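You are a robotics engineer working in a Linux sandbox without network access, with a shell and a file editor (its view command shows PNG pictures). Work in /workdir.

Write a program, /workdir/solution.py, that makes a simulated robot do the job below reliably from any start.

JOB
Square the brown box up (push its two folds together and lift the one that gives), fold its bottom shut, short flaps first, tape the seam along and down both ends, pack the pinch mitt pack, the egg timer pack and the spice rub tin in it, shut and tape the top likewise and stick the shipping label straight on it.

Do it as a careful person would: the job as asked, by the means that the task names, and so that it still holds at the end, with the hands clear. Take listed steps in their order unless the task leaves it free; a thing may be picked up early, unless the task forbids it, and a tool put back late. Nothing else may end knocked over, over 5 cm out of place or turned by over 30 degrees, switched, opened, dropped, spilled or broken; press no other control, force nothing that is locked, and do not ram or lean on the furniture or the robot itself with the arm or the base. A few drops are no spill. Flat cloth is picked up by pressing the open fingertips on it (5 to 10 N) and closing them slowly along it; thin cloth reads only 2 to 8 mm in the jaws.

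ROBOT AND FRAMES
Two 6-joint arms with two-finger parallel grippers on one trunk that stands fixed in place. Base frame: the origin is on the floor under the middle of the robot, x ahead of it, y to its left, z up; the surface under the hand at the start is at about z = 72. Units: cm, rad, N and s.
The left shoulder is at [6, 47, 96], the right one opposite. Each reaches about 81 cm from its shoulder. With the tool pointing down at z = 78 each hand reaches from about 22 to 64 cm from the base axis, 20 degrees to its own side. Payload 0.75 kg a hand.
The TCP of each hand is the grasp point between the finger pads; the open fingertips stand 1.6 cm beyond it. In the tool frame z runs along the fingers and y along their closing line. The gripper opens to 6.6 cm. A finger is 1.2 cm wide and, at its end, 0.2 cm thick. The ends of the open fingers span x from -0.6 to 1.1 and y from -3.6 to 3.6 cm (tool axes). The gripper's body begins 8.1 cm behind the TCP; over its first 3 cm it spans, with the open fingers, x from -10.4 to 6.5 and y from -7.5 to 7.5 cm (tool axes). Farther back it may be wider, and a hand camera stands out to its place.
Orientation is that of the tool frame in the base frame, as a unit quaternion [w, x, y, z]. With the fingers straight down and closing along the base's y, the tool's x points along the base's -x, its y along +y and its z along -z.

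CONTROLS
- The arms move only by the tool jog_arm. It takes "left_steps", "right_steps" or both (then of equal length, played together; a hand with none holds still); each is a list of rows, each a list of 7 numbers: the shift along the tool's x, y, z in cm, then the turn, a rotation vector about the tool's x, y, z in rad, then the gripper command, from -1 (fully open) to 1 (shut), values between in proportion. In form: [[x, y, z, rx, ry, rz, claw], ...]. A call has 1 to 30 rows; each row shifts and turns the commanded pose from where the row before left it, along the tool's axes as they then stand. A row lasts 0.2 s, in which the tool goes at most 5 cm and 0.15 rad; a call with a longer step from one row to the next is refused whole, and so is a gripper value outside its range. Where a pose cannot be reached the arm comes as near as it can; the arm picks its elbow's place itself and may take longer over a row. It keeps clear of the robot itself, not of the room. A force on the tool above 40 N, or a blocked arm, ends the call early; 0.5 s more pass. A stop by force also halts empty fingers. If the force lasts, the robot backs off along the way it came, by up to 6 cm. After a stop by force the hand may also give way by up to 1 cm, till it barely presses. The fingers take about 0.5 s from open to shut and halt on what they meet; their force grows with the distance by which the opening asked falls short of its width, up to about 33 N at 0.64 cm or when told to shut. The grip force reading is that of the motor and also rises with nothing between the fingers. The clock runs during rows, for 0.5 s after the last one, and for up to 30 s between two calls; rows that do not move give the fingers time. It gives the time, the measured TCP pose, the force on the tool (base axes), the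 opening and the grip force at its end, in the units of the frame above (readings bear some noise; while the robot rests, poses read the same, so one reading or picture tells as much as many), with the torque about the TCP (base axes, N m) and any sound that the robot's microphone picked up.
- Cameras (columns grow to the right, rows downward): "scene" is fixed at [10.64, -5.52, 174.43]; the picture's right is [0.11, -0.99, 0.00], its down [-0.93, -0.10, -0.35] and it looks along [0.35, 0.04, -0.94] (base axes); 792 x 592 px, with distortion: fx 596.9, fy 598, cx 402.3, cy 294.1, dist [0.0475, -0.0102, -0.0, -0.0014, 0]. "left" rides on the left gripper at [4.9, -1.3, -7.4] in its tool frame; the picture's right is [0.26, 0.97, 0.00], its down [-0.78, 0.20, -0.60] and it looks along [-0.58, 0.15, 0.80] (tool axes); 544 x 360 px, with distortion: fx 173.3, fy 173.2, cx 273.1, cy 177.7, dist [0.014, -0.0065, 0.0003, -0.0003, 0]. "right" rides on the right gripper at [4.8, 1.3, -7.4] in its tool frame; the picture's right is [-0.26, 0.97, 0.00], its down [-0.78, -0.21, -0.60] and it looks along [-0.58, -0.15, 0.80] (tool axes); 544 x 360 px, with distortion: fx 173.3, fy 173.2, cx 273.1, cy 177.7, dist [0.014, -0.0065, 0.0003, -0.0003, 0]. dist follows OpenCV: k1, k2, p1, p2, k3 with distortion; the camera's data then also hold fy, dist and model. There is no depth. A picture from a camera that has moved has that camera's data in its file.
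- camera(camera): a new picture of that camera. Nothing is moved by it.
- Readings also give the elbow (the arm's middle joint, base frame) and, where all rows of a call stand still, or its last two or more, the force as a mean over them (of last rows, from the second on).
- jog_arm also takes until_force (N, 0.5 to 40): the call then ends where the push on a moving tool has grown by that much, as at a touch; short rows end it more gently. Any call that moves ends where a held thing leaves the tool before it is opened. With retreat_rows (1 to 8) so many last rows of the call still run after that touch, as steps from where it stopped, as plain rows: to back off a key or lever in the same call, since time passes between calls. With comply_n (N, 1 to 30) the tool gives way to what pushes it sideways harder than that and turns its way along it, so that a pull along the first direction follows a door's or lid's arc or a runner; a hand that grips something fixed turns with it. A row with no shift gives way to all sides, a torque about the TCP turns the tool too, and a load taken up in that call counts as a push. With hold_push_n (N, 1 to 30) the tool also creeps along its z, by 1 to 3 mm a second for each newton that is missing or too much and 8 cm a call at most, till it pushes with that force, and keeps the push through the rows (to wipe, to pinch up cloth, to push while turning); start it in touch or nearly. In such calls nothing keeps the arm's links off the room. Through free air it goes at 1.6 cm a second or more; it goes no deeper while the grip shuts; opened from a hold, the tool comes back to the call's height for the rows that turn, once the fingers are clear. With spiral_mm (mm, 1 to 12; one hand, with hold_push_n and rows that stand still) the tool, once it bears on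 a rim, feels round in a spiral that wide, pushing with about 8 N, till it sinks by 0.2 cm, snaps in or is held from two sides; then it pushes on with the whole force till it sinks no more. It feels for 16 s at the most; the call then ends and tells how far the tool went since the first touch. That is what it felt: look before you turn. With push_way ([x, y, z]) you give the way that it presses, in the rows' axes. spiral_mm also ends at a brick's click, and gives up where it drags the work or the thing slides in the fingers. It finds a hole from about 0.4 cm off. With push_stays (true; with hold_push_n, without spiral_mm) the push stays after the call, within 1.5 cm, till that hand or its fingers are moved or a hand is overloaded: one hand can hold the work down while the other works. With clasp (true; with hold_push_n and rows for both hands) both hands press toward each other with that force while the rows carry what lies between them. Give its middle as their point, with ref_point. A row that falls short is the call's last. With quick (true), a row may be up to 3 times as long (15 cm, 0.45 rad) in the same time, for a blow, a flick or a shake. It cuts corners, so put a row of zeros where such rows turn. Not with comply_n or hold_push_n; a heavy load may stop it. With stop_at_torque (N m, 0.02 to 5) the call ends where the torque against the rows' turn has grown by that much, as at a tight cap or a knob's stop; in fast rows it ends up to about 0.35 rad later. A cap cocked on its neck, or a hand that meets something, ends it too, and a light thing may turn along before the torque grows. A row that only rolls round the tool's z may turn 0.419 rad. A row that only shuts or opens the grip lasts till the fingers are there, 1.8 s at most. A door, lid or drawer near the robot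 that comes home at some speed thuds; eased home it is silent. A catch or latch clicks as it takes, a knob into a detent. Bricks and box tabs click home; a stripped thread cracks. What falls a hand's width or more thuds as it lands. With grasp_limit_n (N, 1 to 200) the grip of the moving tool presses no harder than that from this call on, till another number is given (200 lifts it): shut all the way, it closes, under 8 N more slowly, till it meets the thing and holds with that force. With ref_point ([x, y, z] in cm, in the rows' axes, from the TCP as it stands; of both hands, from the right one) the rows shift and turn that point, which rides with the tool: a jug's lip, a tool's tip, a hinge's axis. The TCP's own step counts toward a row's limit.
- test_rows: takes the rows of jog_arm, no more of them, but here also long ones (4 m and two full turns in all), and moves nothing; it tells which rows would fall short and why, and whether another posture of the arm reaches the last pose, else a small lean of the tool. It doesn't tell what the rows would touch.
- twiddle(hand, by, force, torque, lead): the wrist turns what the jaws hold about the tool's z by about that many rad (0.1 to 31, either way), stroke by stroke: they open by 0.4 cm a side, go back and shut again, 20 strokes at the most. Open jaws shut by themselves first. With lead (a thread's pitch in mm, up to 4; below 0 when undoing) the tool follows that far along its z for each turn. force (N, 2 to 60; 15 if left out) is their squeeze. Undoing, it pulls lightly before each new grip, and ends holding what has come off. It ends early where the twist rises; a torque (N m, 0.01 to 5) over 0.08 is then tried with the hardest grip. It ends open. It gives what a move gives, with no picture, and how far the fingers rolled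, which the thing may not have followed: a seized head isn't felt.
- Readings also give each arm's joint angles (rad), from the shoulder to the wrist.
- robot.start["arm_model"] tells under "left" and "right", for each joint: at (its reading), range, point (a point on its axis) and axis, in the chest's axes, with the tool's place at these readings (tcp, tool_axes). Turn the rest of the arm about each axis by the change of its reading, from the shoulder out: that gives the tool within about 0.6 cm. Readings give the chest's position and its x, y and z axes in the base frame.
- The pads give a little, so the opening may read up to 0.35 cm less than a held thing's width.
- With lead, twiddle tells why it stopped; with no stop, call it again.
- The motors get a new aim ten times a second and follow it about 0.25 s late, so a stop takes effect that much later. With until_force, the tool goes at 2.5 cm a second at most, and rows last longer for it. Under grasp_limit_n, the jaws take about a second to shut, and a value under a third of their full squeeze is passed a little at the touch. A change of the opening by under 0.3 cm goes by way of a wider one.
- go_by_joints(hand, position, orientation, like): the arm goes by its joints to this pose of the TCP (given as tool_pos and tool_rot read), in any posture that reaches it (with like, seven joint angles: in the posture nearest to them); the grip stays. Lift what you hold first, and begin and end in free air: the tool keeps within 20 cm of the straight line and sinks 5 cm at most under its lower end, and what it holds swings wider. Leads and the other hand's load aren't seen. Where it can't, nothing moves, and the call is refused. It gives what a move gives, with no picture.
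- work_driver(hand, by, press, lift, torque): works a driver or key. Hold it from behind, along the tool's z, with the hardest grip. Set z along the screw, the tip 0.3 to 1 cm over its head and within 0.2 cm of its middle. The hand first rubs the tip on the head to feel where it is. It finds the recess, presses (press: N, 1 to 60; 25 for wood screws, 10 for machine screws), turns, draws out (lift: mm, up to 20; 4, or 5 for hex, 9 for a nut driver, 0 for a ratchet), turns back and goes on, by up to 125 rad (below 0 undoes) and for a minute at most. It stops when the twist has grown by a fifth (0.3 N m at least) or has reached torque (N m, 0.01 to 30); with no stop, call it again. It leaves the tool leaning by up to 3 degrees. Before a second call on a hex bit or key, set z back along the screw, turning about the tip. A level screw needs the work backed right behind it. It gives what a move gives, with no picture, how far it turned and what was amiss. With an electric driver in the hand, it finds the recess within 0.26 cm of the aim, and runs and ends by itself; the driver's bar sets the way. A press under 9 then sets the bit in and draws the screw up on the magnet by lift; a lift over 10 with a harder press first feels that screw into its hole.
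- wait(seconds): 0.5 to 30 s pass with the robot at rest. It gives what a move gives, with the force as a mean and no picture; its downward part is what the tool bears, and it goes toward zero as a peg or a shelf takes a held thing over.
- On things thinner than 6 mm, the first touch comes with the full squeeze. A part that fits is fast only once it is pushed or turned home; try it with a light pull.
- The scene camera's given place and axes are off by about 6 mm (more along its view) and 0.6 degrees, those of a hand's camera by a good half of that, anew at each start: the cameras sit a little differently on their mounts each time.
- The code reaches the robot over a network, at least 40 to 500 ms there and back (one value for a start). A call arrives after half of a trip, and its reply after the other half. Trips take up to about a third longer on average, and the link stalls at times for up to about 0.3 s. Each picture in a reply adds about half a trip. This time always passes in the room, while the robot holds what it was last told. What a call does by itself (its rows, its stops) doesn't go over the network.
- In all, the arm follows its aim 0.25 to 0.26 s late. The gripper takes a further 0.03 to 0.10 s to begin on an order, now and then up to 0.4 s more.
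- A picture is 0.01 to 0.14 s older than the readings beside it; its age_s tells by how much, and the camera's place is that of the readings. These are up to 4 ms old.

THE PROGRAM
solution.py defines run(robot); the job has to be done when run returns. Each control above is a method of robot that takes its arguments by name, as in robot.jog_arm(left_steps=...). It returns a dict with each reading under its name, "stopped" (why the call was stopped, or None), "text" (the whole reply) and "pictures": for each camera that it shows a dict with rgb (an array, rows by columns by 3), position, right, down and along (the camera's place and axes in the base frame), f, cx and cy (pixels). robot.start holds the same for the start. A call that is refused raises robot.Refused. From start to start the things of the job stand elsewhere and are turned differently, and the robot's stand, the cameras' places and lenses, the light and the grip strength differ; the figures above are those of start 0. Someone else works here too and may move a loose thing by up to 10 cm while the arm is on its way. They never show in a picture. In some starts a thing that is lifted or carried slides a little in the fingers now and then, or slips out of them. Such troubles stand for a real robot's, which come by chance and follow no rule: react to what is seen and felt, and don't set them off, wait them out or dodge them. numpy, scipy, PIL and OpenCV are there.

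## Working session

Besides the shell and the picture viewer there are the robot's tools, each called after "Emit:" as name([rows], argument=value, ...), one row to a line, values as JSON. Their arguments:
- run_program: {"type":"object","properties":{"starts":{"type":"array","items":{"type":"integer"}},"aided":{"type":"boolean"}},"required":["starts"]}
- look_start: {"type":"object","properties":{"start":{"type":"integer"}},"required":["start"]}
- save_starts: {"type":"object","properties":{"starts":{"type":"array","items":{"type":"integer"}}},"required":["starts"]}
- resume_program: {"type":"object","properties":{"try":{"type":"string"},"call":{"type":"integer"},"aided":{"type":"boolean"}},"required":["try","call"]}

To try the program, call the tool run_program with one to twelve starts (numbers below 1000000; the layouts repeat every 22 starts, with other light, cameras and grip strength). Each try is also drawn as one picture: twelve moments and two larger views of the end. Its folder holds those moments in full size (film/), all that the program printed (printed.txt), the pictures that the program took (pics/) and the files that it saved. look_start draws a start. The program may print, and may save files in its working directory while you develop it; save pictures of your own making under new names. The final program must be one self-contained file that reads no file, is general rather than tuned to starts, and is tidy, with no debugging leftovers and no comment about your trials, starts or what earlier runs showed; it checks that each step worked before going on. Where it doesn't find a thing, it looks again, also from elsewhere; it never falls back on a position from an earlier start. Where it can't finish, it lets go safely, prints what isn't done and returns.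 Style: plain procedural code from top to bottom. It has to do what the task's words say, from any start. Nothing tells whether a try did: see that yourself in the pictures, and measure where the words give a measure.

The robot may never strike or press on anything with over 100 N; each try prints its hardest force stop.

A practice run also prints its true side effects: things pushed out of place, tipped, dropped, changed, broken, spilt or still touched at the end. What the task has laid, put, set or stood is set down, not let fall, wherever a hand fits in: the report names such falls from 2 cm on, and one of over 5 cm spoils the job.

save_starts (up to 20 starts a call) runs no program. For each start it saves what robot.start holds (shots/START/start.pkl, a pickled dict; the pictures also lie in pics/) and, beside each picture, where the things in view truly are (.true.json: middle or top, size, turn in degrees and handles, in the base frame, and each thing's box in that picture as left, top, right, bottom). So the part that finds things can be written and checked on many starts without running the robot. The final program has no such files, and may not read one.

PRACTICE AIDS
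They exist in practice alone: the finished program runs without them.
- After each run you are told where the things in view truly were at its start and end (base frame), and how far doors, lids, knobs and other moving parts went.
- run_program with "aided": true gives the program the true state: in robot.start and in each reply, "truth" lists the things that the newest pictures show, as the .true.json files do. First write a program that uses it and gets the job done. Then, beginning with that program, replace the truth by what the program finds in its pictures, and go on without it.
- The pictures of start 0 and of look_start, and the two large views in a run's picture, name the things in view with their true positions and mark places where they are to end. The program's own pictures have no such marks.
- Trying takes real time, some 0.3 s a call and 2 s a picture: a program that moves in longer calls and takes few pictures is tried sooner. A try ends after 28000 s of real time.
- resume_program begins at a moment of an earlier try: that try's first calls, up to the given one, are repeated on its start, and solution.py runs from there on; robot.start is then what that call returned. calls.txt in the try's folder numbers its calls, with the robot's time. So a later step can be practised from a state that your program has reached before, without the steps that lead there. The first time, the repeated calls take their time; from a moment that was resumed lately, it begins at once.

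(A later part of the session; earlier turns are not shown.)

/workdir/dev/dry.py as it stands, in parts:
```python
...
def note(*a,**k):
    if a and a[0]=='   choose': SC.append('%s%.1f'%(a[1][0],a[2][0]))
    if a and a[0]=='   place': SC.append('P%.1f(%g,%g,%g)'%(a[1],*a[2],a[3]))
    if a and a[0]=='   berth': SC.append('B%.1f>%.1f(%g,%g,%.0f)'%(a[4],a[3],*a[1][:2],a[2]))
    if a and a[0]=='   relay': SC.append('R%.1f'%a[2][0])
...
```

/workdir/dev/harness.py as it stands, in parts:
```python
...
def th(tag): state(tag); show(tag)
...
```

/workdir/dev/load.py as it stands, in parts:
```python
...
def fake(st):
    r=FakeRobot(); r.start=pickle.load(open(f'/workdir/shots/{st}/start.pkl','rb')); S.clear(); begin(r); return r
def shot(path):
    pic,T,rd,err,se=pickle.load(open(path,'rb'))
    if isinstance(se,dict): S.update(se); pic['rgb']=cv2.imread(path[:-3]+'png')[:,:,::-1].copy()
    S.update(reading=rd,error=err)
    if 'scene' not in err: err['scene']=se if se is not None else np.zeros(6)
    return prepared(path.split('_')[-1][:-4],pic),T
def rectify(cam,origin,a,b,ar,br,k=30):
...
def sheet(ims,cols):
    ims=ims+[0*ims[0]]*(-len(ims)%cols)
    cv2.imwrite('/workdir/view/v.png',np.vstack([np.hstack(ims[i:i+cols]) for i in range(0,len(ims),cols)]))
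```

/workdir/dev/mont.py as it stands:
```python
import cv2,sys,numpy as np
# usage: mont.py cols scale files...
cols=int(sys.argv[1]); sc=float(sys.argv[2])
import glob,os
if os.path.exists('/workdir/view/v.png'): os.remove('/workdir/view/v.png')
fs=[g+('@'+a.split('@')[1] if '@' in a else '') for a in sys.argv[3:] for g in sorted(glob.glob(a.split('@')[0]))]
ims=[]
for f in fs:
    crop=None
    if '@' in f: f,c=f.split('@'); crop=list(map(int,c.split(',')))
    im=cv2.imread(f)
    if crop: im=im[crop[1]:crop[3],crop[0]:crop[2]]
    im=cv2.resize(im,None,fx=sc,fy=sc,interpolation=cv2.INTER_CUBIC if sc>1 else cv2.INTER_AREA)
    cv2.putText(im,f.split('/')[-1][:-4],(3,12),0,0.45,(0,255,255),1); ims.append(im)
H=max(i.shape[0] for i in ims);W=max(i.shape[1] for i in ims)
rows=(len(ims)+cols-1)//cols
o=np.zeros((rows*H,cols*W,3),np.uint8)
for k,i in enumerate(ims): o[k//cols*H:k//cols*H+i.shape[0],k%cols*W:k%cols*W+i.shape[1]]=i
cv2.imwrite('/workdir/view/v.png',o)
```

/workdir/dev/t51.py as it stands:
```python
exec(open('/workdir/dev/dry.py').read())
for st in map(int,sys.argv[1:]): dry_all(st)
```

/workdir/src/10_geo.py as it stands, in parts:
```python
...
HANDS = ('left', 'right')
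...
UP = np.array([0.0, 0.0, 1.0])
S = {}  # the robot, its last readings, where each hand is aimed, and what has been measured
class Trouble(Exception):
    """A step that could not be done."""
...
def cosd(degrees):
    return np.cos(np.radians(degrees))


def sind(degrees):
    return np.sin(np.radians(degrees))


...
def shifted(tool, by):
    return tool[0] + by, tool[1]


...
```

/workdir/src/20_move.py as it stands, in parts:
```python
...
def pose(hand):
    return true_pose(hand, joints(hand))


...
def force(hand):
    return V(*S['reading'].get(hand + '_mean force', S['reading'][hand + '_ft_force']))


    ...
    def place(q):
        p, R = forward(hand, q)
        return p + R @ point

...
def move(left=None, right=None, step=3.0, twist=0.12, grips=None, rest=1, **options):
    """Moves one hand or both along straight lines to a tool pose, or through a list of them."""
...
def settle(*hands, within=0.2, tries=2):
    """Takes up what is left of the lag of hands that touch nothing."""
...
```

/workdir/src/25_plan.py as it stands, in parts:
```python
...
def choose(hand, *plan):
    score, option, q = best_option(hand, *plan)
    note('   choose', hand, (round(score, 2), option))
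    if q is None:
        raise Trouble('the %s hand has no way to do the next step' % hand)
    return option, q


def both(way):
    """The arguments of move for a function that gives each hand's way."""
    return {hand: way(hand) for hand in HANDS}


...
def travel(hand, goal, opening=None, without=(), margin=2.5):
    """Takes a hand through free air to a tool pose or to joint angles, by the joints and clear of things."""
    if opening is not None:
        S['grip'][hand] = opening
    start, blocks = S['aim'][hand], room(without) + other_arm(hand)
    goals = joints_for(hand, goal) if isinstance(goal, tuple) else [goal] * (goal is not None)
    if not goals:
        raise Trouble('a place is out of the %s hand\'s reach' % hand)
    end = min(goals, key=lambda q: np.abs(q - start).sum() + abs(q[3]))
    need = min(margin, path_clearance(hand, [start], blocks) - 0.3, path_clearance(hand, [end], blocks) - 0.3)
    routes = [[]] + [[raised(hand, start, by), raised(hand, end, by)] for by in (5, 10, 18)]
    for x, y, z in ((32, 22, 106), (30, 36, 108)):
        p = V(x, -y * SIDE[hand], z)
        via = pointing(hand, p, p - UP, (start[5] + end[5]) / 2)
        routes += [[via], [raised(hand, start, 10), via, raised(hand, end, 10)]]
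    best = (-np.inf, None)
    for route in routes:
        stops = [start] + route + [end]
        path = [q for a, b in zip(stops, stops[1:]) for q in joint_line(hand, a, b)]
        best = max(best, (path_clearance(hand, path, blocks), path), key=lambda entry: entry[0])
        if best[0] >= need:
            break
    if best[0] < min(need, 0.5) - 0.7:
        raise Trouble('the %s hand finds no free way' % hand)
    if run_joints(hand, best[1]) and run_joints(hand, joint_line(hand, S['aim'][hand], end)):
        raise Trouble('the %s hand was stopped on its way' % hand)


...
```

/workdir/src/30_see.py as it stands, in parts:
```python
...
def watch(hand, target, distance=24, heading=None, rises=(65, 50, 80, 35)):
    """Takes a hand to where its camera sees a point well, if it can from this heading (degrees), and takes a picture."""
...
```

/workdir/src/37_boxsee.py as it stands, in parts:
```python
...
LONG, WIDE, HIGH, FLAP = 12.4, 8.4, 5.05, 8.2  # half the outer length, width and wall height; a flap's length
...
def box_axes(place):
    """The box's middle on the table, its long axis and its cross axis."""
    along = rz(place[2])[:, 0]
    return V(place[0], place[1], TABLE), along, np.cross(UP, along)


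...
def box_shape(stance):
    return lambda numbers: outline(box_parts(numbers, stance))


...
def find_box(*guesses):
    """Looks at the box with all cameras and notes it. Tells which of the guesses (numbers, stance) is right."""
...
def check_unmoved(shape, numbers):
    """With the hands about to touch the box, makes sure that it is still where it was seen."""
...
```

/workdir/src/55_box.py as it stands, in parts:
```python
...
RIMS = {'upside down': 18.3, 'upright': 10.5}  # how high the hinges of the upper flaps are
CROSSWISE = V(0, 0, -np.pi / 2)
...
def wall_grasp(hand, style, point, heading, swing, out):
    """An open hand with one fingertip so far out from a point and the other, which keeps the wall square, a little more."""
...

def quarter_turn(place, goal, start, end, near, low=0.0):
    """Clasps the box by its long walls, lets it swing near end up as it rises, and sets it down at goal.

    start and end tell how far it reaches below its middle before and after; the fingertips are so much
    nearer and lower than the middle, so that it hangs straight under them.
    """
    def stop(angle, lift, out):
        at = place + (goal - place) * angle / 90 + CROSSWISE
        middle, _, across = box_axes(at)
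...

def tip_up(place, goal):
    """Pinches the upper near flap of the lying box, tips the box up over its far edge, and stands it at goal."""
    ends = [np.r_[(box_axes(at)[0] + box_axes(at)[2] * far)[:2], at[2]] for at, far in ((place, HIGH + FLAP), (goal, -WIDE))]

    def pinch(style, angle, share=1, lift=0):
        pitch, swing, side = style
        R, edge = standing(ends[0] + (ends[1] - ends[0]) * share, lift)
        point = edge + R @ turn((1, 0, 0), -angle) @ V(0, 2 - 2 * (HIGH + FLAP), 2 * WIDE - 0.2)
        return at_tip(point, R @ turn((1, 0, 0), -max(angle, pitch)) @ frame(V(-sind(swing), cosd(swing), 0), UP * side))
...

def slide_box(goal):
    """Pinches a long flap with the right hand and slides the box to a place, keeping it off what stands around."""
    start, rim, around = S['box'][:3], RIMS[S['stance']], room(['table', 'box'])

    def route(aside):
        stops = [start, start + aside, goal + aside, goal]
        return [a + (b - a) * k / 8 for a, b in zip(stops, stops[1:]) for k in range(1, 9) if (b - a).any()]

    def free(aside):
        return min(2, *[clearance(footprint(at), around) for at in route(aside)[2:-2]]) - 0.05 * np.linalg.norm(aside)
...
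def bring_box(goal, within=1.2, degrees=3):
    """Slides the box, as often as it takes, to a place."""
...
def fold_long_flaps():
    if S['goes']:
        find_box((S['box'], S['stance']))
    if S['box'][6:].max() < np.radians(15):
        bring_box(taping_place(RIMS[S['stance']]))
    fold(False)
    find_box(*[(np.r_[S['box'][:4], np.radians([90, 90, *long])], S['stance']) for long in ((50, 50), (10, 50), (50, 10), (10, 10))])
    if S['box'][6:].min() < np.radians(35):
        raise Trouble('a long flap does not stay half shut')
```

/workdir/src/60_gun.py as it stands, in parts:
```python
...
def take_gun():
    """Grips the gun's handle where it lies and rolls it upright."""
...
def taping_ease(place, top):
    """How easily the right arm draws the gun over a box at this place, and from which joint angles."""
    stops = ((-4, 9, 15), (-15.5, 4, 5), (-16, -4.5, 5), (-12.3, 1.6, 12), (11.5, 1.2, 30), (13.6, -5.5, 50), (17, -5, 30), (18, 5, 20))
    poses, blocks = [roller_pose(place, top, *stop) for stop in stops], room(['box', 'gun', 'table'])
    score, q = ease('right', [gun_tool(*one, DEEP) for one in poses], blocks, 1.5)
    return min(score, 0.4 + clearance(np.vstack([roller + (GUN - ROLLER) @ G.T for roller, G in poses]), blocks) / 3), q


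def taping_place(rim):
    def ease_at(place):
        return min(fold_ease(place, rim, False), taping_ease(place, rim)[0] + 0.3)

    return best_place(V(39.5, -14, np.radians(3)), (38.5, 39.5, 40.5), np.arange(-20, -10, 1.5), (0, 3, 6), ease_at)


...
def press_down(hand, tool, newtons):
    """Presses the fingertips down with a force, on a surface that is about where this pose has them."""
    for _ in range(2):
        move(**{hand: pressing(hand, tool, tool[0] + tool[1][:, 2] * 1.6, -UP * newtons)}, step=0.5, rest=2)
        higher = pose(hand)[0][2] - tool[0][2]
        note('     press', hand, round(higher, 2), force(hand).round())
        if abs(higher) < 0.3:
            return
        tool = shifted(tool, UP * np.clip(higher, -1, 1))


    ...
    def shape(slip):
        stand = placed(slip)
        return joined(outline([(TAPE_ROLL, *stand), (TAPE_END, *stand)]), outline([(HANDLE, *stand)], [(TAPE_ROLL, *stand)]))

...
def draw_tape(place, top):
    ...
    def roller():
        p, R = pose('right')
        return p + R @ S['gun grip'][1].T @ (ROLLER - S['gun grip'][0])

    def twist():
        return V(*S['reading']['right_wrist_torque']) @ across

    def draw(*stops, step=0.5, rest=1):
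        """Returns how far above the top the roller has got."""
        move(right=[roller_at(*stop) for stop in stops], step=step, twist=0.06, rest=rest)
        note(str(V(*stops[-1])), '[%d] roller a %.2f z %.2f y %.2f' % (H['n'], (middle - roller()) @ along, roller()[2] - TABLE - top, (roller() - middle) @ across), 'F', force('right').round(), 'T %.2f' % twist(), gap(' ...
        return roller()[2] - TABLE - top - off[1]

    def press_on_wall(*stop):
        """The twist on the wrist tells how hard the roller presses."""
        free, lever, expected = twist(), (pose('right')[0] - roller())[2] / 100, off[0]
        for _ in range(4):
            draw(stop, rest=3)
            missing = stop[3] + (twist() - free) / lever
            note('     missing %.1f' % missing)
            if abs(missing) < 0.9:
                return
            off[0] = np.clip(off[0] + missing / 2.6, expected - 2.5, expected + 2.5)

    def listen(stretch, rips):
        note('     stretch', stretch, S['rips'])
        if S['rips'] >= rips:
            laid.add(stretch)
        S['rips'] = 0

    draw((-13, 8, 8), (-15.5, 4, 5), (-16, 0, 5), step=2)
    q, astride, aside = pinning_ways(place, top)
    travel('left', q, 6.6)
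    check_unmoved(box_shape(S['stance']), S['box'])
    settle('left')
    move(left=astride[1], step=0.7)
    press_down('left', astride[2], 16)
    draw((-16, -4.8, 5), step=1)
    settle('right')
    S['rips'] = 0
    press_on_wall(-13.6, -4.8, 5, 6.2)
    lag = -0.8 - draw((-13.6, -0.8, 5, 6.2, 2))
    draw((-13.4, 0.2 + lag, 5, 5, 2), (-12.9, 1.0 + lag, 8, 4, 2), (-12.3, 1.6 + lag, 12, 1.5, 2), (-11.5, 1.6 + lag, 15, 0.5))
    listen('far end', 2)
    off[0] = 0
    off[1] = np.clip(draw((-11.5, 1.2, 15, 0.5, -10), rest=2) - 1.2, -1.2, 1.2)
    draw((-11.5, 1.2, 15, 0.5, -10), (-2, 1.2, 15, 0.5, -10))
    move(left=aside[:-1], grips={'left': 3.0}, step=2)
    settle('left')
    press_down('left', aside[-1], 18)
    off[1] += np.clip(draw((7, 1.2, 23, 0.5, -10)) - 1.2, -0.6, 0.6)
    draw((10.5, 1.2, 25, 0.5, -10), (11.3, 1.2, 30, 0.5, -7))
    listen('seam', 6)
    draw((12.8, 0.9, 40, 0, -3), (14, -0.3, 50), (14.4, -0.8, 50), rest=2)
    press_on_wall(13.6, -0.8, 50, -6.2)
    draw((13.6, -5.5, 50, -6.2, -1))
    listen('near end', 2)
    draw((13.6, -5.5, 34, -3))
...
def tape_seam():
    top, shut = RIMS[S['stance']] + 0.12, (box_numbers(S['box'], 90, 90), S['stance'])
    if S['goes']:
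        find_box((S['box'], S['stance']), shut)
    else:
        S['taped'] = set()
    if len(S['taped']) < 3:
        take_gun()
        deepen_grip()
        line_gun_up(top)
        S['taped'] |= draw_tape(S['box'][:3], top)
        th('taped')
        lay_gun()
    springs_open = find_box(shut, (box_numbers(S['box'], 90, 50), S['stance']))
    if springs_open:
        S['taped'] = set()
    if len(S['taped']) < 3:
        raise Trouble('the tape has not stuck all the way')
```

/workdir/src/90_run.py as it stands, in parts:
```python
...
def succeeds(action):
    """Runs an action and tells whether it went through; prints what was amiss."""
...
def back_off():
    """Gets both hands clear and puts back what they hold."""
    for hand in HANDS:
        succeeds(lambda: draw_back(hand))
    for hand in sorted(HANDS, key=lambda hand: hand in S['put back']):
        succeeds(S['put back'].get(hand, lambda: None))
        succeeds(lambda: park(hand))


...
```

```bash
cd /workdir
python3 - <<'E'
import re
def sub(f,a,b,n=1):
    s=open(f).read(); assert s.count(a)>=1,(f,a); open(f,'w').write(s.replace(a,b) if n==0 else s.replace(a,b,n))
g='src/60_gun.py'
sub(g,'''        higher = pose(hand)[0][2] - tool[0][2]
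        note('     press', hand, round(higher, 2), force(hand).round())
        if abs(higher) < 0.3:
            return
        tool = shifted(tool, UP * np.clip(higher, -1, 1))''','''        lower = tool[0][2] - pose(hand)[0][2]
        note('     press', hand, round(-lower, 2), force(hand).round())
        if lower < 0.25:
            return
        tool = shifted(tool, -UP * min(lower, 1))''')
sub(g,"stops = ((-4, 9, 15), (-15.5, 4, 5), (-16, -4.5, 5), (-12.3, 1.6, 12),","stops = ((-4, 9, 15), (-15.5, 4, 17), (-15.7, -4.8, 17), (-12.3, 1.6, 17),")
sub(g,'''        free, lever, expected = twist(), (pose('right')[0] - roller())[2] / 100, off[0]
        for _ in range(4):
            draw(stop, rest=3)
            missing = stop[3] + (twist() - free) / lever
            note('     missing %.1f' % missing)
            if abs(missing) < 0.9:
                return
            off[0] = np.clip(off[0] + missing / 2.6, expected - 2.5, expected + 2.5)
''','''        free, lever, inward = twist(), (pose('right')[0] - roller())[2] / 100, np.sign(stop[3])
        for _ in range(4):
            draw(stop, rest=3)
            missing = (stop[3] + (twist() - free) / lever) * inward
            note('     missing %.1f' % missing)
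            if missing < 1.2:
                return
            if ((middle - roller()) @ along - stop[0]) * inward > 2.2:
                break
            off[0] += inward * missing / 2.6
        raise Trouble('the box slides away from the tape gun')
''')
sub(g,"draw((-13, 8, 8), (-15.5, 4, 5), (-16, 0, 5), step=2)","draw((-13, 8, 17), (-15.5, 4, 17), (-15.7, 1, 17), step=2)")
sub(g,"press_down('left', astride[2], 16)\n    draw((-16, -4.8, 5), step=1)","press_down('left', astride[2], 20)\n    draw((-15.7, -4.8, 17), step=1)")
sub(g,'''    press_on_wall(-13.6, -4.8, 5, 6.2)
    lag = -0.8 - draw((-13.6, -0.8, 5, 6.2, 2))
    draw((-13.4, 0.2 + lag, 5, 5, 2), (-12.9, 1.0 + lag, 8, 4, 2), (-12.3, 1.6 + lag, 12, 1.5, 2), (-11.5, 1.6 + lag, 15, 0.5))''','''    press_on_wall(-13.6, -4.8, 17, 6.2)
    lag = -0.8 - draw((-13.6, -0.8, 17, 6.2, 2))
    draw((-13.4, 0.2 + lag, 17, 5, 2), (-12.9, 1.0 + lag, 17, 4, 2), (-12.3, 1.6 + lag, 17, 1.5, 2), (-11.5, 1.6 + lag, 17, 0.5))''')
sub(g,"(-11.5, 1.2, 15, 0.5, -10)","(-11.5, 1.2, 17, 0.5, -10)",0)
sub(g,"(-2, 1.2, 15, 0.5, -10)","(-2, 1.2, 17, 0.5, -10)")
sub(g,"press_down('left', aside[-1], 18)","press_down('left', aside[-1], 21)")
sub(g,'''    if len(S['taped']) < 3:
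        take_gun()''','''    if len(S['taped']) < 3:
        bring_box(taping_place(RIMS[S['stance']]), 2.5, 6)
        take_gun()''')
sub('src/25_plan.py',"    if opening is not None:\n        S['grip'][hand] = opening\n    start","    if opening is not None and hand not in S['held']:\n        S['grip'][hand] = opening\n    start")
b='src/55_box.py'
s=open(b).read()
i=s.index("def quarter_turn("); j=s.index("def tip_up(")
s=s[:i]+'''def clasp_along(stops, legs):
    """Clasps the box by its long walls with both open hands and takes it through stops, the arguments of wall_grasp.

    Each leg tells up to which stop a move goes, and at what pace.
    """
    styles = [(lean, offset, side) for lean in (40, 48, 32, 24) for offset in (0, -12, 12) for side in (1, -1)]
    ways, first = {}, 1
    for hand in HANDS:
        def way(style):
            return [wall_grasp(hand, style, *stop) for stop in stops]

        style, q = choose(hand, way, styles, ['box'], 6.6)
        travel(hand, q, 6.6)
        ways[hand] = way(style)
    check_unmoved(box_shape(S['stance']), S['box'])
    settle(*HANDS)
    for last, step in legs:
        move(**both(lambda hand: ways[hand][first:last + 1]), step=step, twist=0.1)
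        th('clasp %d' % last)
        first = last + 1


def quarter_turn(place, goal, start, end, near, low=0.0):
    """Clasps the box, lets it swing near end up as it rises, and sets it down at goal.

    start and end tell how far it reaches below its middle before and after; the fingertips are so much
    nearer and lower than the middle, so that it hangs straight under them.
    """
    def stop(angle, lift, out):
        at = place + (goal - place) * angle / 90 + CROSSWISE
        middle, _, across = box_axes(at)
        height = (start - low) * cosd(angle) + (end + near) * sind(angle)
        point = middle - across * np.interp(angle, (0, 90), (near, low)) + UP * (height + lift)
        return point, at[2], angle - 45, WIDE + 0.4 + out

    top = np.hypot(start - low, end + near) - end - near + 1.5
    stops = [stop(0, 0, 2), stop(0, 0, -1.3)] + [stop(angle, 1.5, -1.3) for angle in range(10, 61, 10)]
    stops += [stop(75, top + 0.3, -1.3), stop(90, top, -1.3), stop(90, -0.2, -1.3), stop(90, -0.2, 2.5)]
    clasp_along(stops, ((1, 0.6), (4, 1), (7, 1), (9, 1), (10, 0.6), (11, 0.6)))


def shove_box(goal):
    """Slides the box to a place between both hands."""
    def stop(place, out):
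        return box_axes(place)[0] + UP * (RIMS[S['stance']] - 3.5), place[2] - np.pi / 2, 0, WIDE + 0.4 + out

    clasp_along([stop(S['box'], 2), stop(S['box'], -1.5), stop(goal, -1.5), stop(goal, 2.5)], ((1, 0.6), (2, 0.8), (3, 0.6)))


'''+s[j:]
open(b,'w').write(s)
sub(b,"        slide_box(goal)\n        find_box(","        (slide_box if S['box'][6:].max() < np.radians(15) else shove_box)(goal)\n        find_box(")
sub(b,'''    if S['box'][6:].max() < np.radians(15):
        bring_box(taping_place(RIMS[S['stance']]))
''','''    bring_box(taping_place(RIMS[S['stance']]), 1.2 + S['goes'], 3 + 2 * S['goes'])
''')
sub('src/90_run.py',"        succeeds(S['put back'].get(hand, lambda: None))\n","        for _ in range(2):\n            succeeds(S['put back'].get(hand, lambda: None))\n")
E
timeout 300 python3 dev/t51.py 3 9 20 2>&1 | cut -c1-400; dev/L 082 3 2 4 190 | grep -vE "choose|^slid|^pinched|^tip" | head -60
```

```text
3 3s 2:B0.7>1.0(42,-10,-78) | 3:P1.0(38,-10,-88) | 5:P1.0(39.5,-14,3) | 6:P1.0(39.5,-14,3) r1.0 r1.0 l1.0 !! the box slides away from the tape gun @ [('tape_seam', 289), ('draw_tape', 29), ('draw_tape', 255)]
9 3s 2:B0.7>1.0(38,-17,-90) | 3:P1.0(38,-15,-88) | 5:P1.0(39.5,-14,3) | 6:P1.0(39.5,-14,3) r1.0 r1.0 l1.0 !! the box slides away from the tape gun @ [('tape_seam', 289), ('draw_tape', 29), ('draw_tape', 255)]
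20 5s 2:B-0.8>0.6(34,-21,-90) l0.3 B-3.1>0.7(34,-21,-90) l0.5 | 3:P0.7(35,-20,-82) | 5:P1.0(39.5,-17,3) | 6:P1.0(39.5,-17,3) r1.0 r1.0 l0.7 !! the box slides away from the tape gun @ [('tape_seam', 289), ('draw_tape', 29), ('draw_tape', 255)]
=== 2 square the box up go 0 call 45 t86 cpu 7
 saw [50] flat [39.94 -10.59 -72.57] ERR False [545 0.97] 
 berth [40 -11 -1.47] -84.0 0.9679153184009092 0.5900976718592416
 unmoved 0.78 0.78 [0 0 0]
dragged [61] l tip [39.68 -0.5 72.9 ] lag [-0.19 -0.59 0.52] [-1 -0 -0] F [-9 10 6] gap 0.0
dragged [61] r tip [42.11 -29.74 74 ] lag [0.71 0.28 1.05] [1 -2 -0] F [6 2 1] gap 0.01
 saw [69] flat [41.4 -10.43 -79.61] ERR False [521 0.98] 
 berth [40 -10 -1.47] -84.0 0.9830140417398193 0.7706051472508841
 unmoved 0.8 0.8 [0 0 0]
dragged [79] l tip [39.03 0.17 72.87] lag [0.86 -0.17 0.87] [-1 -1 0] F [9 -11 -2] gap 0.0
dragged [79] r tip [41.99 -28.66 73.55] lag [0.76 0.12 0.59] [1 -1 -1] F [11 4 -4] gap 0.0
 saw [85] flat [40.43 -10.12 -82.66] ERR False [524 0.97] 
 anchor (np.float64(-2.666501995491215), (44, 0, 270, 0), np.float64(96.87864843666408))
 unmoved 0.79 0.76 [-1.2 0 0 ]
 floor [-0.26 0.16]
# rise [101] t206 lw:2 | ([40.4, -10.4, 72.4], -82.0, 1)
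rise [101] l tip [38.51 1.65 71.89] lag [0.21 -0 -0.11] [-0 -0 -0] F [-5 6 6] gap 0.02
rise [101] r tip [39.85 -18.54 85.82] lag [-3.47 14.15 -0.58] [-1 1 0] F [0 -0 -8] gap 4.99
 span 22.81935039890351
TROUBLE 104 the box did not open [('open_box', 1478), ('square_up', 1424)]
=== 2 square the box up go 1 call 110 t237 cpu 12
 saw [115] box [40.52 -12.16 -81.77] [87 -0 0 -0 -1] ERR [-1.18 7.94 0.1 ] [0.14 0.16 0.15 0.33 0.7 0.89] lw:2
 saw [120] flat [40.59 -11.9 -81.78] ERR False [550 0.99] 
 berth [40 -10 -1.47] -84.0 0.9828933205698199 0.4584757213894964
 unmoved 0.75 0.75 [0 0 0]
dragged [131] l tip [39.28 1.16 72.22] lag [0.11 0.11 0.21] [0 0 0] F [9 -13 -8] gap 0.02
dragged [131] r tip [41.98 -28.4 73.76] lag [0.75 -0.07 0.68] [1 -1 -0] F [6 0 -1] gap 0.0
 saw [139] flat [40.94 -11.96 -82.95] ERR False [530 0.97] 
 berth [40 -10 -1.47] -84.0 0.9823740474391088 0.4785020655743411
 unmoved 0.74 0.74 [0 0 0]
dragged [149] l tip [38.72 0.85 72.15] lag [-0.1 0.01 0.15] [0 0 0] F [9 -13 -8] gap 0.0
dragged [149] r tip [41.86 -28.45 73.77] lag [0.63 -0.13 0.68] [1 -1 -0] F [5 1 2] gap 0.03
 saw [157] flat [41.25 -11.83 -84.26] ERR False [537 0.98] 
 berth [40 -10 -1.47] -84.0 0.9822398929726821 0.5767859035106225
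 unmoved 0.75 0.75 [0 0 0]
dragged [167] l tip [38.71 0.44 72.44] lag [0.21 -0.15 0.45] [-0 -0 -0] F [9 -13 -6] gap 0.0
dragged [167] r tip [42.39 -28.95 73.91] lag [1.14 -0.62 0.81] [0 -2 -1] F [7 -2 2] gap 0.0
 saw [175] flat [41.08 -11.54 -83.66] ERR False [523 0.97] 
 berth [40 -10 -1.47] -84.0 0.9848697234880062 0.6253219330691085
 unmoved 0.75 0.75 [0 0 0]
dragged [185] l tip [38.72 0.06 72.87] lag [0.18 -0.55 0.88] [-1 -1 -0] F [8 -13 -4] gap 0.0
dragged [185] r tip [42.01 -27.99 73.91] lag [0.79 0.33 0.83] [1 -2 -0] F [6 3 2] gap 0.0
 saw [193] flat [40.6 -10.99 -82.3 ] ERR False [520 0.97] 
 berth [38 -11 -1.47] -84.0 0.9786898164644874 0.7541766665741925
 anchor (np.float64(-2.675502894204558), (44, 0, 270, 0), np.float64(96.87864843666408))
 unmoved 0.77 0.77 [0 0 0]
 floor [-0.26 0.16]
# rise [208] t433 lw:70 | ([41.9, -9.8, 72.2], -84.0, 0)
rise [208] l tip [41.74 2.72 71.88] lag [2.09 1.79 -0.12] [0 -0 2] F [-3 14 9] gap 0.0
rise [208] r tip [42.89 -24.6 87.74] lag [-0.81 8.9 1.35] [-0 -2 -2] F [0 -10 7] gap 5.1
 span 32.53535991059605
 bend 0.16 [0.33 -0.94 -0.77] [3 -11 22]
 bend 0.16 [0.42 -1.08 -0.62] [-4 -16 24]
 bend 0.16 [0.25 0.04 -0.21] [5 -7 28]
 bend 0.16 [-0.07 0.41 -0.09] [-4 -13 24]
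 bend 0.16 [-0.03 0.4 -0.14] [11 -2 35]
# upright [215] t448 lw:94 | ([41.6, -9.9, 72.3], -85.0, 1)
upright [215] l tip [41.75 2.7 71.88] lag [2.11 1.77 -0.12] [0 0 3] F [-2 14 8] gap 0.0
upright [215] r tip [41.6 -18.23 88.81] lag [0.21 0.61 0.66] [1 -1 1] F [11 -2 35] gap 4.98
 bend 0.16 [-1.4 1.93 -0.3 ] [-4 -3 26]
```

```bash
cd /workdir && cat src/50_square.py | grep -v '^$'
```

```text
# ---------------------------------------------------------------- squaring the box up
# The flat box's place is the middle of its lower long wall, and the heading from its left fold to its right one.
TIP_CORNERS = V(*[(x, y, 1.6) for x in (-0.35, 0.85) for y in (-0.2, 0.2)])
def from_shoulder(hand, point, lean, swing, roll):
    """Tool axes that lean from the hand's shoulder toward a point, or by a swing to one side of it."""
    toward = rz(np.radians(swing)) @ unit((point - shoulder(hand)) * V(1, 1, 0))
    return frame(leaning(toward, lean), np.cross(UP, toward)) @ rz(np.radians(roll))
def drag_flat(place, goal):
    """Presses on the flat box with both hands and drags it to another place."""
    def way(hand, style):
        side, spots = style[0], []
        for k in range(7):
            middle, along, across = box_axes(place + (goal - place) * k / 6)
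            spots.append(middle + along * (4.5 + 14.5 * SIDE[hand]) + across * side + UP * (1.35 + 0.2 * SIDE[hand]))
        R = from_shoulder(hand, spots[3], *style[1:])
        return [at_tip(spot, R) for spot in [spots[0] + UP * 5] + spots + [spots[-1] + UP * 5]]
    ways = {}
    for hand in HANDS:
        styles = [(side, lean, swing, roll) for swing in (0, -25, 25) for side in (0, 4, -4, 9, -9)
                  for lean in (25, 35, 45, 12, 55) for roll in (0, 60, -60)]
        style, q = choose(hand, lambda style: way(hand, style), styles, ['table', 'box'], 0)
        ways[hand] = way(hand, style)
        travel(hand, q, 0)
    check_unmoved(flat_shape, place)
    move(**both(lambda hand: shifted(ways[hand][1], UP * 0.8)), step=1.5)
    settle(*HANDS)
    pull = {hand: unit(way[-2][0] - way[1][0]) for hand, way in ways.items()}
    def pressed(hand, tool, drag):
        return pressing(hand, tool, tool[0] + tool[1][:, 2] * 1.6, pull[hand] * drag - UP * 6)
    move(**both(lambda hand: pressed(hand, ways[hand][1], 0)), step=0.5)
    move(**both(lambda hand: [pressed(hand, tool, 3) for tool in ways[hand][1:-1]]), step=0.8, rest=2)
    show('dragged')
    move(**both(lambda hand: [ways[hand][-2], ways[hand][-1]]), step=1)
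def ridge(angle):
    """Where the right fold is, along the box and above the table, when the end walls stand at this angle."""
    return 12 + 16 * cosd(angle), 0.4 + 16 * sind(angle)
def hook(place, style, x, z):
    """The right hand, 5 cm open, with its outer fingertip at a point and the other one above the box."""
    lean, side, offset = style
    middle, along, across = box_axes(place)
    return at_tip(middle + along * x + across * offset + UP * z, frame(leaning(-along, lean), along * side), 2.5 * side)
def anchor(place, style, x, z):
    """The shut left hand with its foremost corner so far along the box and its lowest one so high."""
    lean, azimuth, roll, offset = style
    middle, along, across = box_axes(place)
    toward = rz(place[2] + np.radians(azimuth))[:, 0]
    R = frame(leaning(toward, lean), np.cross(UP, toward)) @ rz(np.radians(roll))
    corners = TIP_CORNERS @ R.T
    foremost = corners[(corners @ along).argmax()]
    return middle + along * x + across * offset + UP * z - V(*foremost[:2], corners[:, 2].min()), R
def anchor_style(place):
    """The best way to set the left hand against its fold, and how steeply the wall may rise beside it."""
    middle, along, _ = box_axes(place)
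    blocks, best, body = room(['table', 'box']), (-np.inf, None, 0), hand_points('left', 0)
    for style in itertools.product((22, 30, 38, 44), (0, 20, -20, 40, -40), range(0, 360, 30), (0, 3, -3)):
        p, R = anchor(place, style, -12.9, 0)
        corners, points = (np.split(np.vstack([TIP_CORNERS, body[body[:, 2] < 0]]) @ R.T + p - middle, [4]))
        inward, up = points @ along + 12.9, points[:, 2]
        steepest = np.degrees(np.arctan2(up, inward))[np.hypot(inward, up) < 17.5].min()
        merit = min(steepest - 95, 0) - 0.04 * abs(style[1]) - 0.6 * abs(style[3])
        if corners[(corners @ along).argmax(), 2] < 0.5 and up.min() > 1 and merit > best[0]:
            score = ease('left', from_above((p, R), 6) + [(p - along * 2 + UP * 8, R)], blocks, 0)[0]
            if score > 0.15:
                best = max(best, (merit - 15 * max(0, 0.7 - score), style, steepest), key=lambda entry: entry[0])
    note('   anchor', best)
    if best[1] is None:
        raise Trouble('the left hand cannot get at the fold of the box')
    return best[1:]
def flat_points(place, angles=(2,)):
    """Points round the box as it lies on its side with its end walls at these angles."""
    points = []
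    for angle in angles:
        x, z = ridge(angle)
        corners = V((-12.3, 0.4), (12, 0.4), (x, z), (x - 24, z), (-12.3, 0.4))
        points += [(u, v, w) for a, b in zip(corners, corners[1:]) for u, w in np.linspace(a, b, 10, endpoint=False)
                   for v in np.linspace(-13.2, 13.2, 7)]
    return V(*points) @ rz(place[2]).T + V(place[0], place[1], TABLE)
def flat_berth(place):
    """The nearest place where the flat box has room to open and both hands have room at its folds."""
    around, things = room(['table', 'box']), [one for name in SIZES for one in S['room'][name]]
    least = min(0.5, clearance(flat_points(place), around))
    def merit(goal):
        middle, along, across = box_axes(goal)
        left = middle - along * 12 + UP * 0.5
        margins = [(66 - np.linalg.norm((left - shoulder('left'))[:2])) / 4, (22 - abs(np.degrees(goal[2]) + 87)) / 10,
                   clearance(left[None], S['room']['tray']) / 3, clearance(left[None], things) / 8,
                   (clearance((middle + along * 28 - across * 2 + UP)[None], S['room']['gun']) - 2) / 3]
        if min(margins) > 0:
            margins.append(clearance(flat_points(goal, (2, 60, 100, 135)), around) / 1.5)
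        return min(1, *margins) - 0.008 * np.linalg.norm((goal - place) * V(1, 1, 20))
    goals = [V(x, y, np.radians(heading)) for x in range(34, 45, 2) for y in range(-26, -3) for heading in (-96, -90, -84, -78)]
    for goal in sorted(goals, key=merit, reverse=True):
        if merit(goal) < merit(place) + 0.15:
            return place
        passes = min(clearance(flat_points(place + (goal - place) * k / 5), around) for k in range(1, 5))
        if passes > least - 0.4 and np.linalg.norm((goal - place) * V(1, 1, 20)) > 1.8:
            note('   berth', goal, np.degrees(goal[2]), merit(goal), merit(place))
            return goal
    return place
def square_up(place, angle, push):
    """Pushes the two folds together, lifts the right one, and bends the walls past upright so that they stay up.
    The end walls stand at an angle to begin with; push is the force that opens a flat box.
    """
    along = box_axes(place)[1]
    stance, steepest = anchor_style(place)
    def lifting_way(style):
        return from_above(hook(place, style, 28.8, 0), 7) + [hook(place, style, *ridge(a)) for a in range(10, 136, 25)]
    styles = [(lean, side, offset) for offset in (0, -3, 3) for lean in (13, 9) for side in (-1, 1)]
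    style, q = choose('right', lifting_way, styles, ['table', 'box'], 5)
    edge, height = ridge(angle) if angle else (28, 0)
    def folds(out, left, right):
        return dict(left=anchor(place, stance, -12 - out, left), right=hook(place, style, edge + out, height + right))
    travel('right', joints_for('right', folds(0.9, 0, 7)['right'], q), 5)
    travel('left', ease('left', from_above(folds(0.9, 0, 0)['left'], 6), room(['table', 'box']), 0)[1], 0)
    if not angle:
        check_unmoved(flat_shape, place)
    move(**folds(0.9, 1.5, 1.8), step=1.5)
    settle(*HANDS)
    move(**folds(0.9, -0.5, -0.5), step=0.4, rest=2)
    floor = [pose(hand)[0][2] - tool[0][2] for hand, tool in folds(0.9, 0, 0).items()]
    note('   floor', V(*floor))
    if max(floor) > 0.9 and not angle:
        raise Trouble('a hand has come down on the box')
    low = 0 if angle else floor[1]
    under = -0.4 if angle else 0.9
    move(**folds(0.9, floor[0] + 0.12, low + under), step=0.4, rest=2)
    settle(*HANDS, within=0.1)
    move(**folds(-0.2, floor[0] + 0.12, low + under), step=0.3)
    if angle < 60:
        move(right=[hook(place, style, edge - 2, height + low + under)] + [hook(place, style, 25.2, 5)] * (not angle), step=0.4)
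        inward = (aim('right')[1].T @ -along).tolist()
        move(right=aim('right'), rest=10, hold_push_n=9 if angle else push, push_way=inward)
        move(right=shifted(aim('right'), UP * (14 - max(height, 5))), step=0.35, rest=2, hold_push_n=9 if angle else push, push_way=inward)
        th('rise')
        move(right=aim('right'), rest=15, hold_push_n=7, push_way=inward)
        take_stock('right', -along * 8)
        span = np.linalg.norm(tip('right', 2.5 * style[1]) - tip('left'))
        note('   span', span)
        if not 29 < span < 38:
            relax('right')
            move(right=[hook(place, style, 12 + 15 * cosd(a), 16 * sind(a)) for a in (35, 20, 8) if a > angle] or aim('right'), step=0.6)
            raise Trouble('the box did not open')
    shift = (pose('left')[0] - folds(0, 0, 0)['left'][0]) @ along
    def bend(angles, newtons):
        """Follows the right fold while pressing on it, which keeps the box from sliding."""
        nonlocal low
        for x, z in map(ridge, angles):
            for _ in range(3):
                tool = hook(place, style, x + shift, z + low)
                if not move(right=pressing('right', tool, tool[0], -UP * newtons), step=0.5, until_force=30):
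                    break
                low += 0.3
            note('     bend', round(low, 2), pose('right')[0] - tool[0], force('right').round())
            bear_up('right', gain=0.6, reach=2.6)
    upright = steepest - 5
    bend(np.linspace(max(angle, 68), upright, 4), 3)
    bend([upright], 8)
    th('upright')
    move(left=[shifted(aim('left'), along * x + UP * z) for x, z in ((-1, 1), (-3, 8))], step=2)
    note_box(box_numbers(place), 'on its side')
    park('left')
    bend(np.arange(upright + 5, 108, 5), 9)
    bend((112, 118, 124, 129), 6)
    th('over')
    S['robot'].wait(seconds=10)
    relax('right')
    move(right=[hook(place, style, ridge(a)[0] + shift, ridge(a)[1] + up) for a, up in ((120, 0.3), (105, 0.8), (90, 2), (84, 7))], step=1)
    take_stock('right')
def open_box():
    """Squares the box up, from flat or from where an earlier go has left it."""
    place = S['box'][:3]
    if S['stance'] == 'on its side':
        find_box(*[(box_numbers(place, skew=skew), 'on its side') for skew in (0, 20, 40, 55, 70, 85)])
        place = S['box'][:3]
    angle = 90 - np.degrees(S['box'][3]) if S['stance'] == 'on its side' else 0
    if angle < 14:
        angle = 0
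        for drags_left in (4, 3, 2, 1, 0):
            middle = standing(place)[1] + 8 * rz(place[2])[:, 0]
            seen = find_flat([watch(hand, middle, 25, -105 * SIDE[hand]) for hand in HANDS] + [look('scene')], place, 12, 24)
            place = look_for('flat box', 'right', find_flat, place, 14, 45, distance=30) if seen is None else seen
            note_flat(place)
            goal = flat_berth(place)
            if goal is place or not drags_left:
                break
            goal = place + (goal - place) / np.ceil(np.linalg.norm(goal - place) / 8)
            drag_flat(place, goal)
            note_flat(goal)
            place = goal
    if angle < 82:
        S['stance'] = 'on its side'
        square_up(place, angle, 15 + 3 * S['goes'])
        find_box(*[(box_numbers(place, skew=skew), 'on its side') for skew in (0, 20, 40, 55, 70, 85)])
    if abs(S['box'][3]) > np.radians(12):
        raise Trouble('the box does not stay square')
```

```bash
cd /workdir && sed -n 1,25p src/35_things.py; sed -n 44,54p src/35_things.py; sed -n 73,80p src/35_things.py; sed -n 96,102p src/35_things.py; cd runs/082_start3; ls 07[6-9]*.png; cd ../..; python3 dev/mont.py 3 0.8 $(ls runs/082_start3/07[6-9]*_{left,right}.png | sort)
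```

```text
# ---------------------------------------------------------------- finding things
# A place is x, y and a heading; that of a thing to pack also has the height of its foot.

SIZES = {'spice rub tin': V(5.6, 5.6, 4.0), 'egg timer pack': V(7.5, 5.0, 3.6), 'pinch mitt pack': V(10.5, 5.2, 4.0)}
TONES = {'spice rub tin': GREEN, 'egg timer pack': BLUE, 'pinch mitt pack': RED}
SOLIDS = {name: prism(circle((0, 0), 2.7), 0, 2.7) if 'tin' in name else cuboid(size, 0.4) for name, size in SIZES.items()}
TIN_TOP, TIN_LID = edge_points(ring_edges(circle((0, 0), 2.55)), 0.3), prism(circle((0, 0), 2.65), 2.75, 4)
TRAY, LABEL_HEIGHT = V(17, 29, 0.8), 7.55
TRAY_SOLID, FEEDER_SOLID = cuboid(TRAY, 1), prism(rectangle(-2.3, 8.4, -5.9, 5.9), 0, 7.4)
LABEL_EDGES = edge_points(ring_edges(rectangle(-5.7, 5.7, -3.8, 3.8)), 0.4)
# The leaflet's board leans back; its drawings are (across, up, half width, half height).
LEAFLET_LEAN = 62
DRAWINGS = edge_points([edge for x, y, a, b in ((-15, 22.3, 2.8, 2), (-5, 23, 3, 3), (5, 23, 2.7, 3), (15, 23.3, 3.2, 2.8),
                                                (-15, 14, 3.6, 3), (-5, 14.3, 4.4, 2.7), (5, 13.3, 3.8, 2.4),
                                                (-10, 5.2, 4.7, 2.9), (10, 4.8, 5, 3.5))
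                        for edge in ring_edges(rectangle(x - a, x + a, y - b, y + b))], 4)
# The gun's axes: u from the handle to the head, v to the left and w up, as it lies on the table.
ROLLER, ROLL, GUN_HEIGHT = V(14.15, -5.05, 0), V(3.6, 0.8, 0), 2.9
HANDLE, HUB = prism(rectangle(-15.3, -2.3, -2.8, -0.6), -1.3, 1.35, 0.4), prism(circle(ROLL, 3.8), 2.5, 2.55)
TAPE_ROLL = prism(circle(ROLL, 5.5), -2.3, 2.5)
TAPE_END = prism(np.vstack([circle(ROLLER, 1.25)[[14, 16, 18, 21, 0, 3]], [(7.3, 4.8, 0)]]), -2.3, 2.5, 0.4)


def label_shape(place):
    return drawn(LABEL_EDGES, *standing(place, LABEL_HEIGHT))


def feeder_shape(place):
    """The dark feeder round the label at this place."""
    R, at = standing(place)
    backed = LABEL_EDGES[:, LABEL_EDGES[0, :, 0] > -2] * V(1, 1, -1)[:, None, None]
    return joined(outline([(FEEDER_SOLID, R, at)]), drawn(backed, R, at + UP * LABEL_HEIGHT))


def refined(cams, shape, tone, start, spread=(1, 1, 0.1), around=0.0):
    """Fits a shape from a start and from places around it. Returns the best numbers and how well they match, 0 to 1."""
    starts = [start] + [start + np.eye(len(start))[i] * by for i in (0, 1) for by in (-around, around) if around]
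    fits = [fit_edges(cams, shape, one, spread, lambda cam: 0.3 + 0.7 * tone(cam), (6, 4, 3, 2, 2)) for one in starts]
    numbers, _, hits, share, _ = max(fits, key=lambda fit: fit[2])
    return numbers, share * min(1, hits / 40)


def find_label(cams, near, span):
    place = search(cams, feeder_shape, dim, near, span, turns(54, 9), 1.2)
    place, match = refined(cams, label_shape, bright, search(cams, label_shape, bright, place, 1.5, turns(9, 3), 0.4), around=0.6)
    told('label', place, match, contrast(cams, label_shape(place), bright))
    return place if match > 0.55 and contrast(cams, label_shape(place), bright) > 0.15 else None


0761_left.png
0765_left.png
0770_left.png
0771_scene.png
0775_right.png
0776_left.png
0777_scene.png
0796_right.png
0797_scene.png
```

View /workdir/view/v.png

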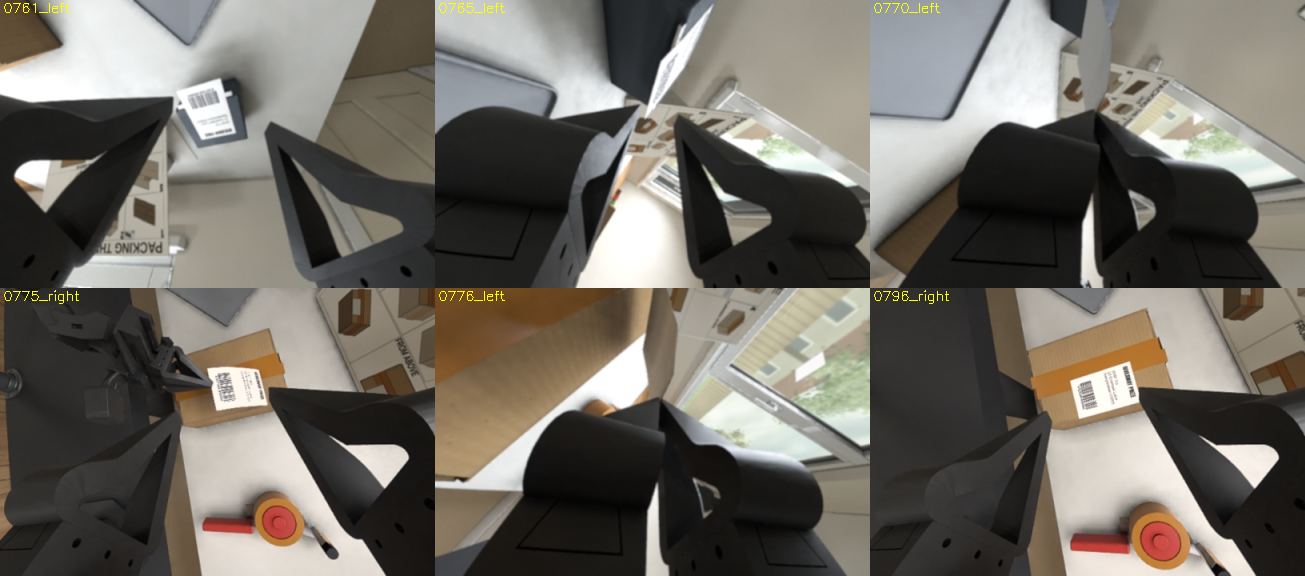

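```bash
cd /workdir && cat > dev/t73.py <<'E'
exec(open('/workdir/dev/load.py').read()); fake(3)
ims=[]
for n,z in (('0775_right',84),('0796_right',82.6),('0797_scene',82.6)):
    cam,T=shot('runs/082_start3/%s.pkl'%n); m,a,c=box_axes(S['box'])
    ims.append(rectify(cam,m+UP*(z-72),a,c,(-16,16),(-11,11),14))
sheet(ims,3)
E
python3 dev/t73.py; ls runs/082_start3/film; python3 - <<'E'
import cv2,numpy as np,glob
a=cv2.imread('/workdir/view/v.png'); f=sorted(glob.glob('/workdir/runs/082_start3/film/*'))[-1]; b=cv2.imread(f); print(b.shape)
b=cv2.resize(b[int(b.shape[0]*.4):int(b.shape[0]*.85),int(b.shape[1]*.25):int(b.shape[1]*.8)],None,fx=2,fy=2,interpolation=cv2.INTER_CUBIC)
b=np.pad(b,((0,0),(0,max(0,a.shape[1]-b.shape[1])),(0,0)))[:,:a.shape[1]]
cv2.imwrite('/workdir/view/v.png',np.vstack([a,b]))
E
```

```text
00_0s.png
01_376s.png
02_583s.png
03_993s.png
04_1080s.png
05_1150s.png
06_1248s.png
07_1427s.png
08_1517s.png
09_1719s.png
10_1858s.png
11_1924s.png
(400, 640, 3)
```

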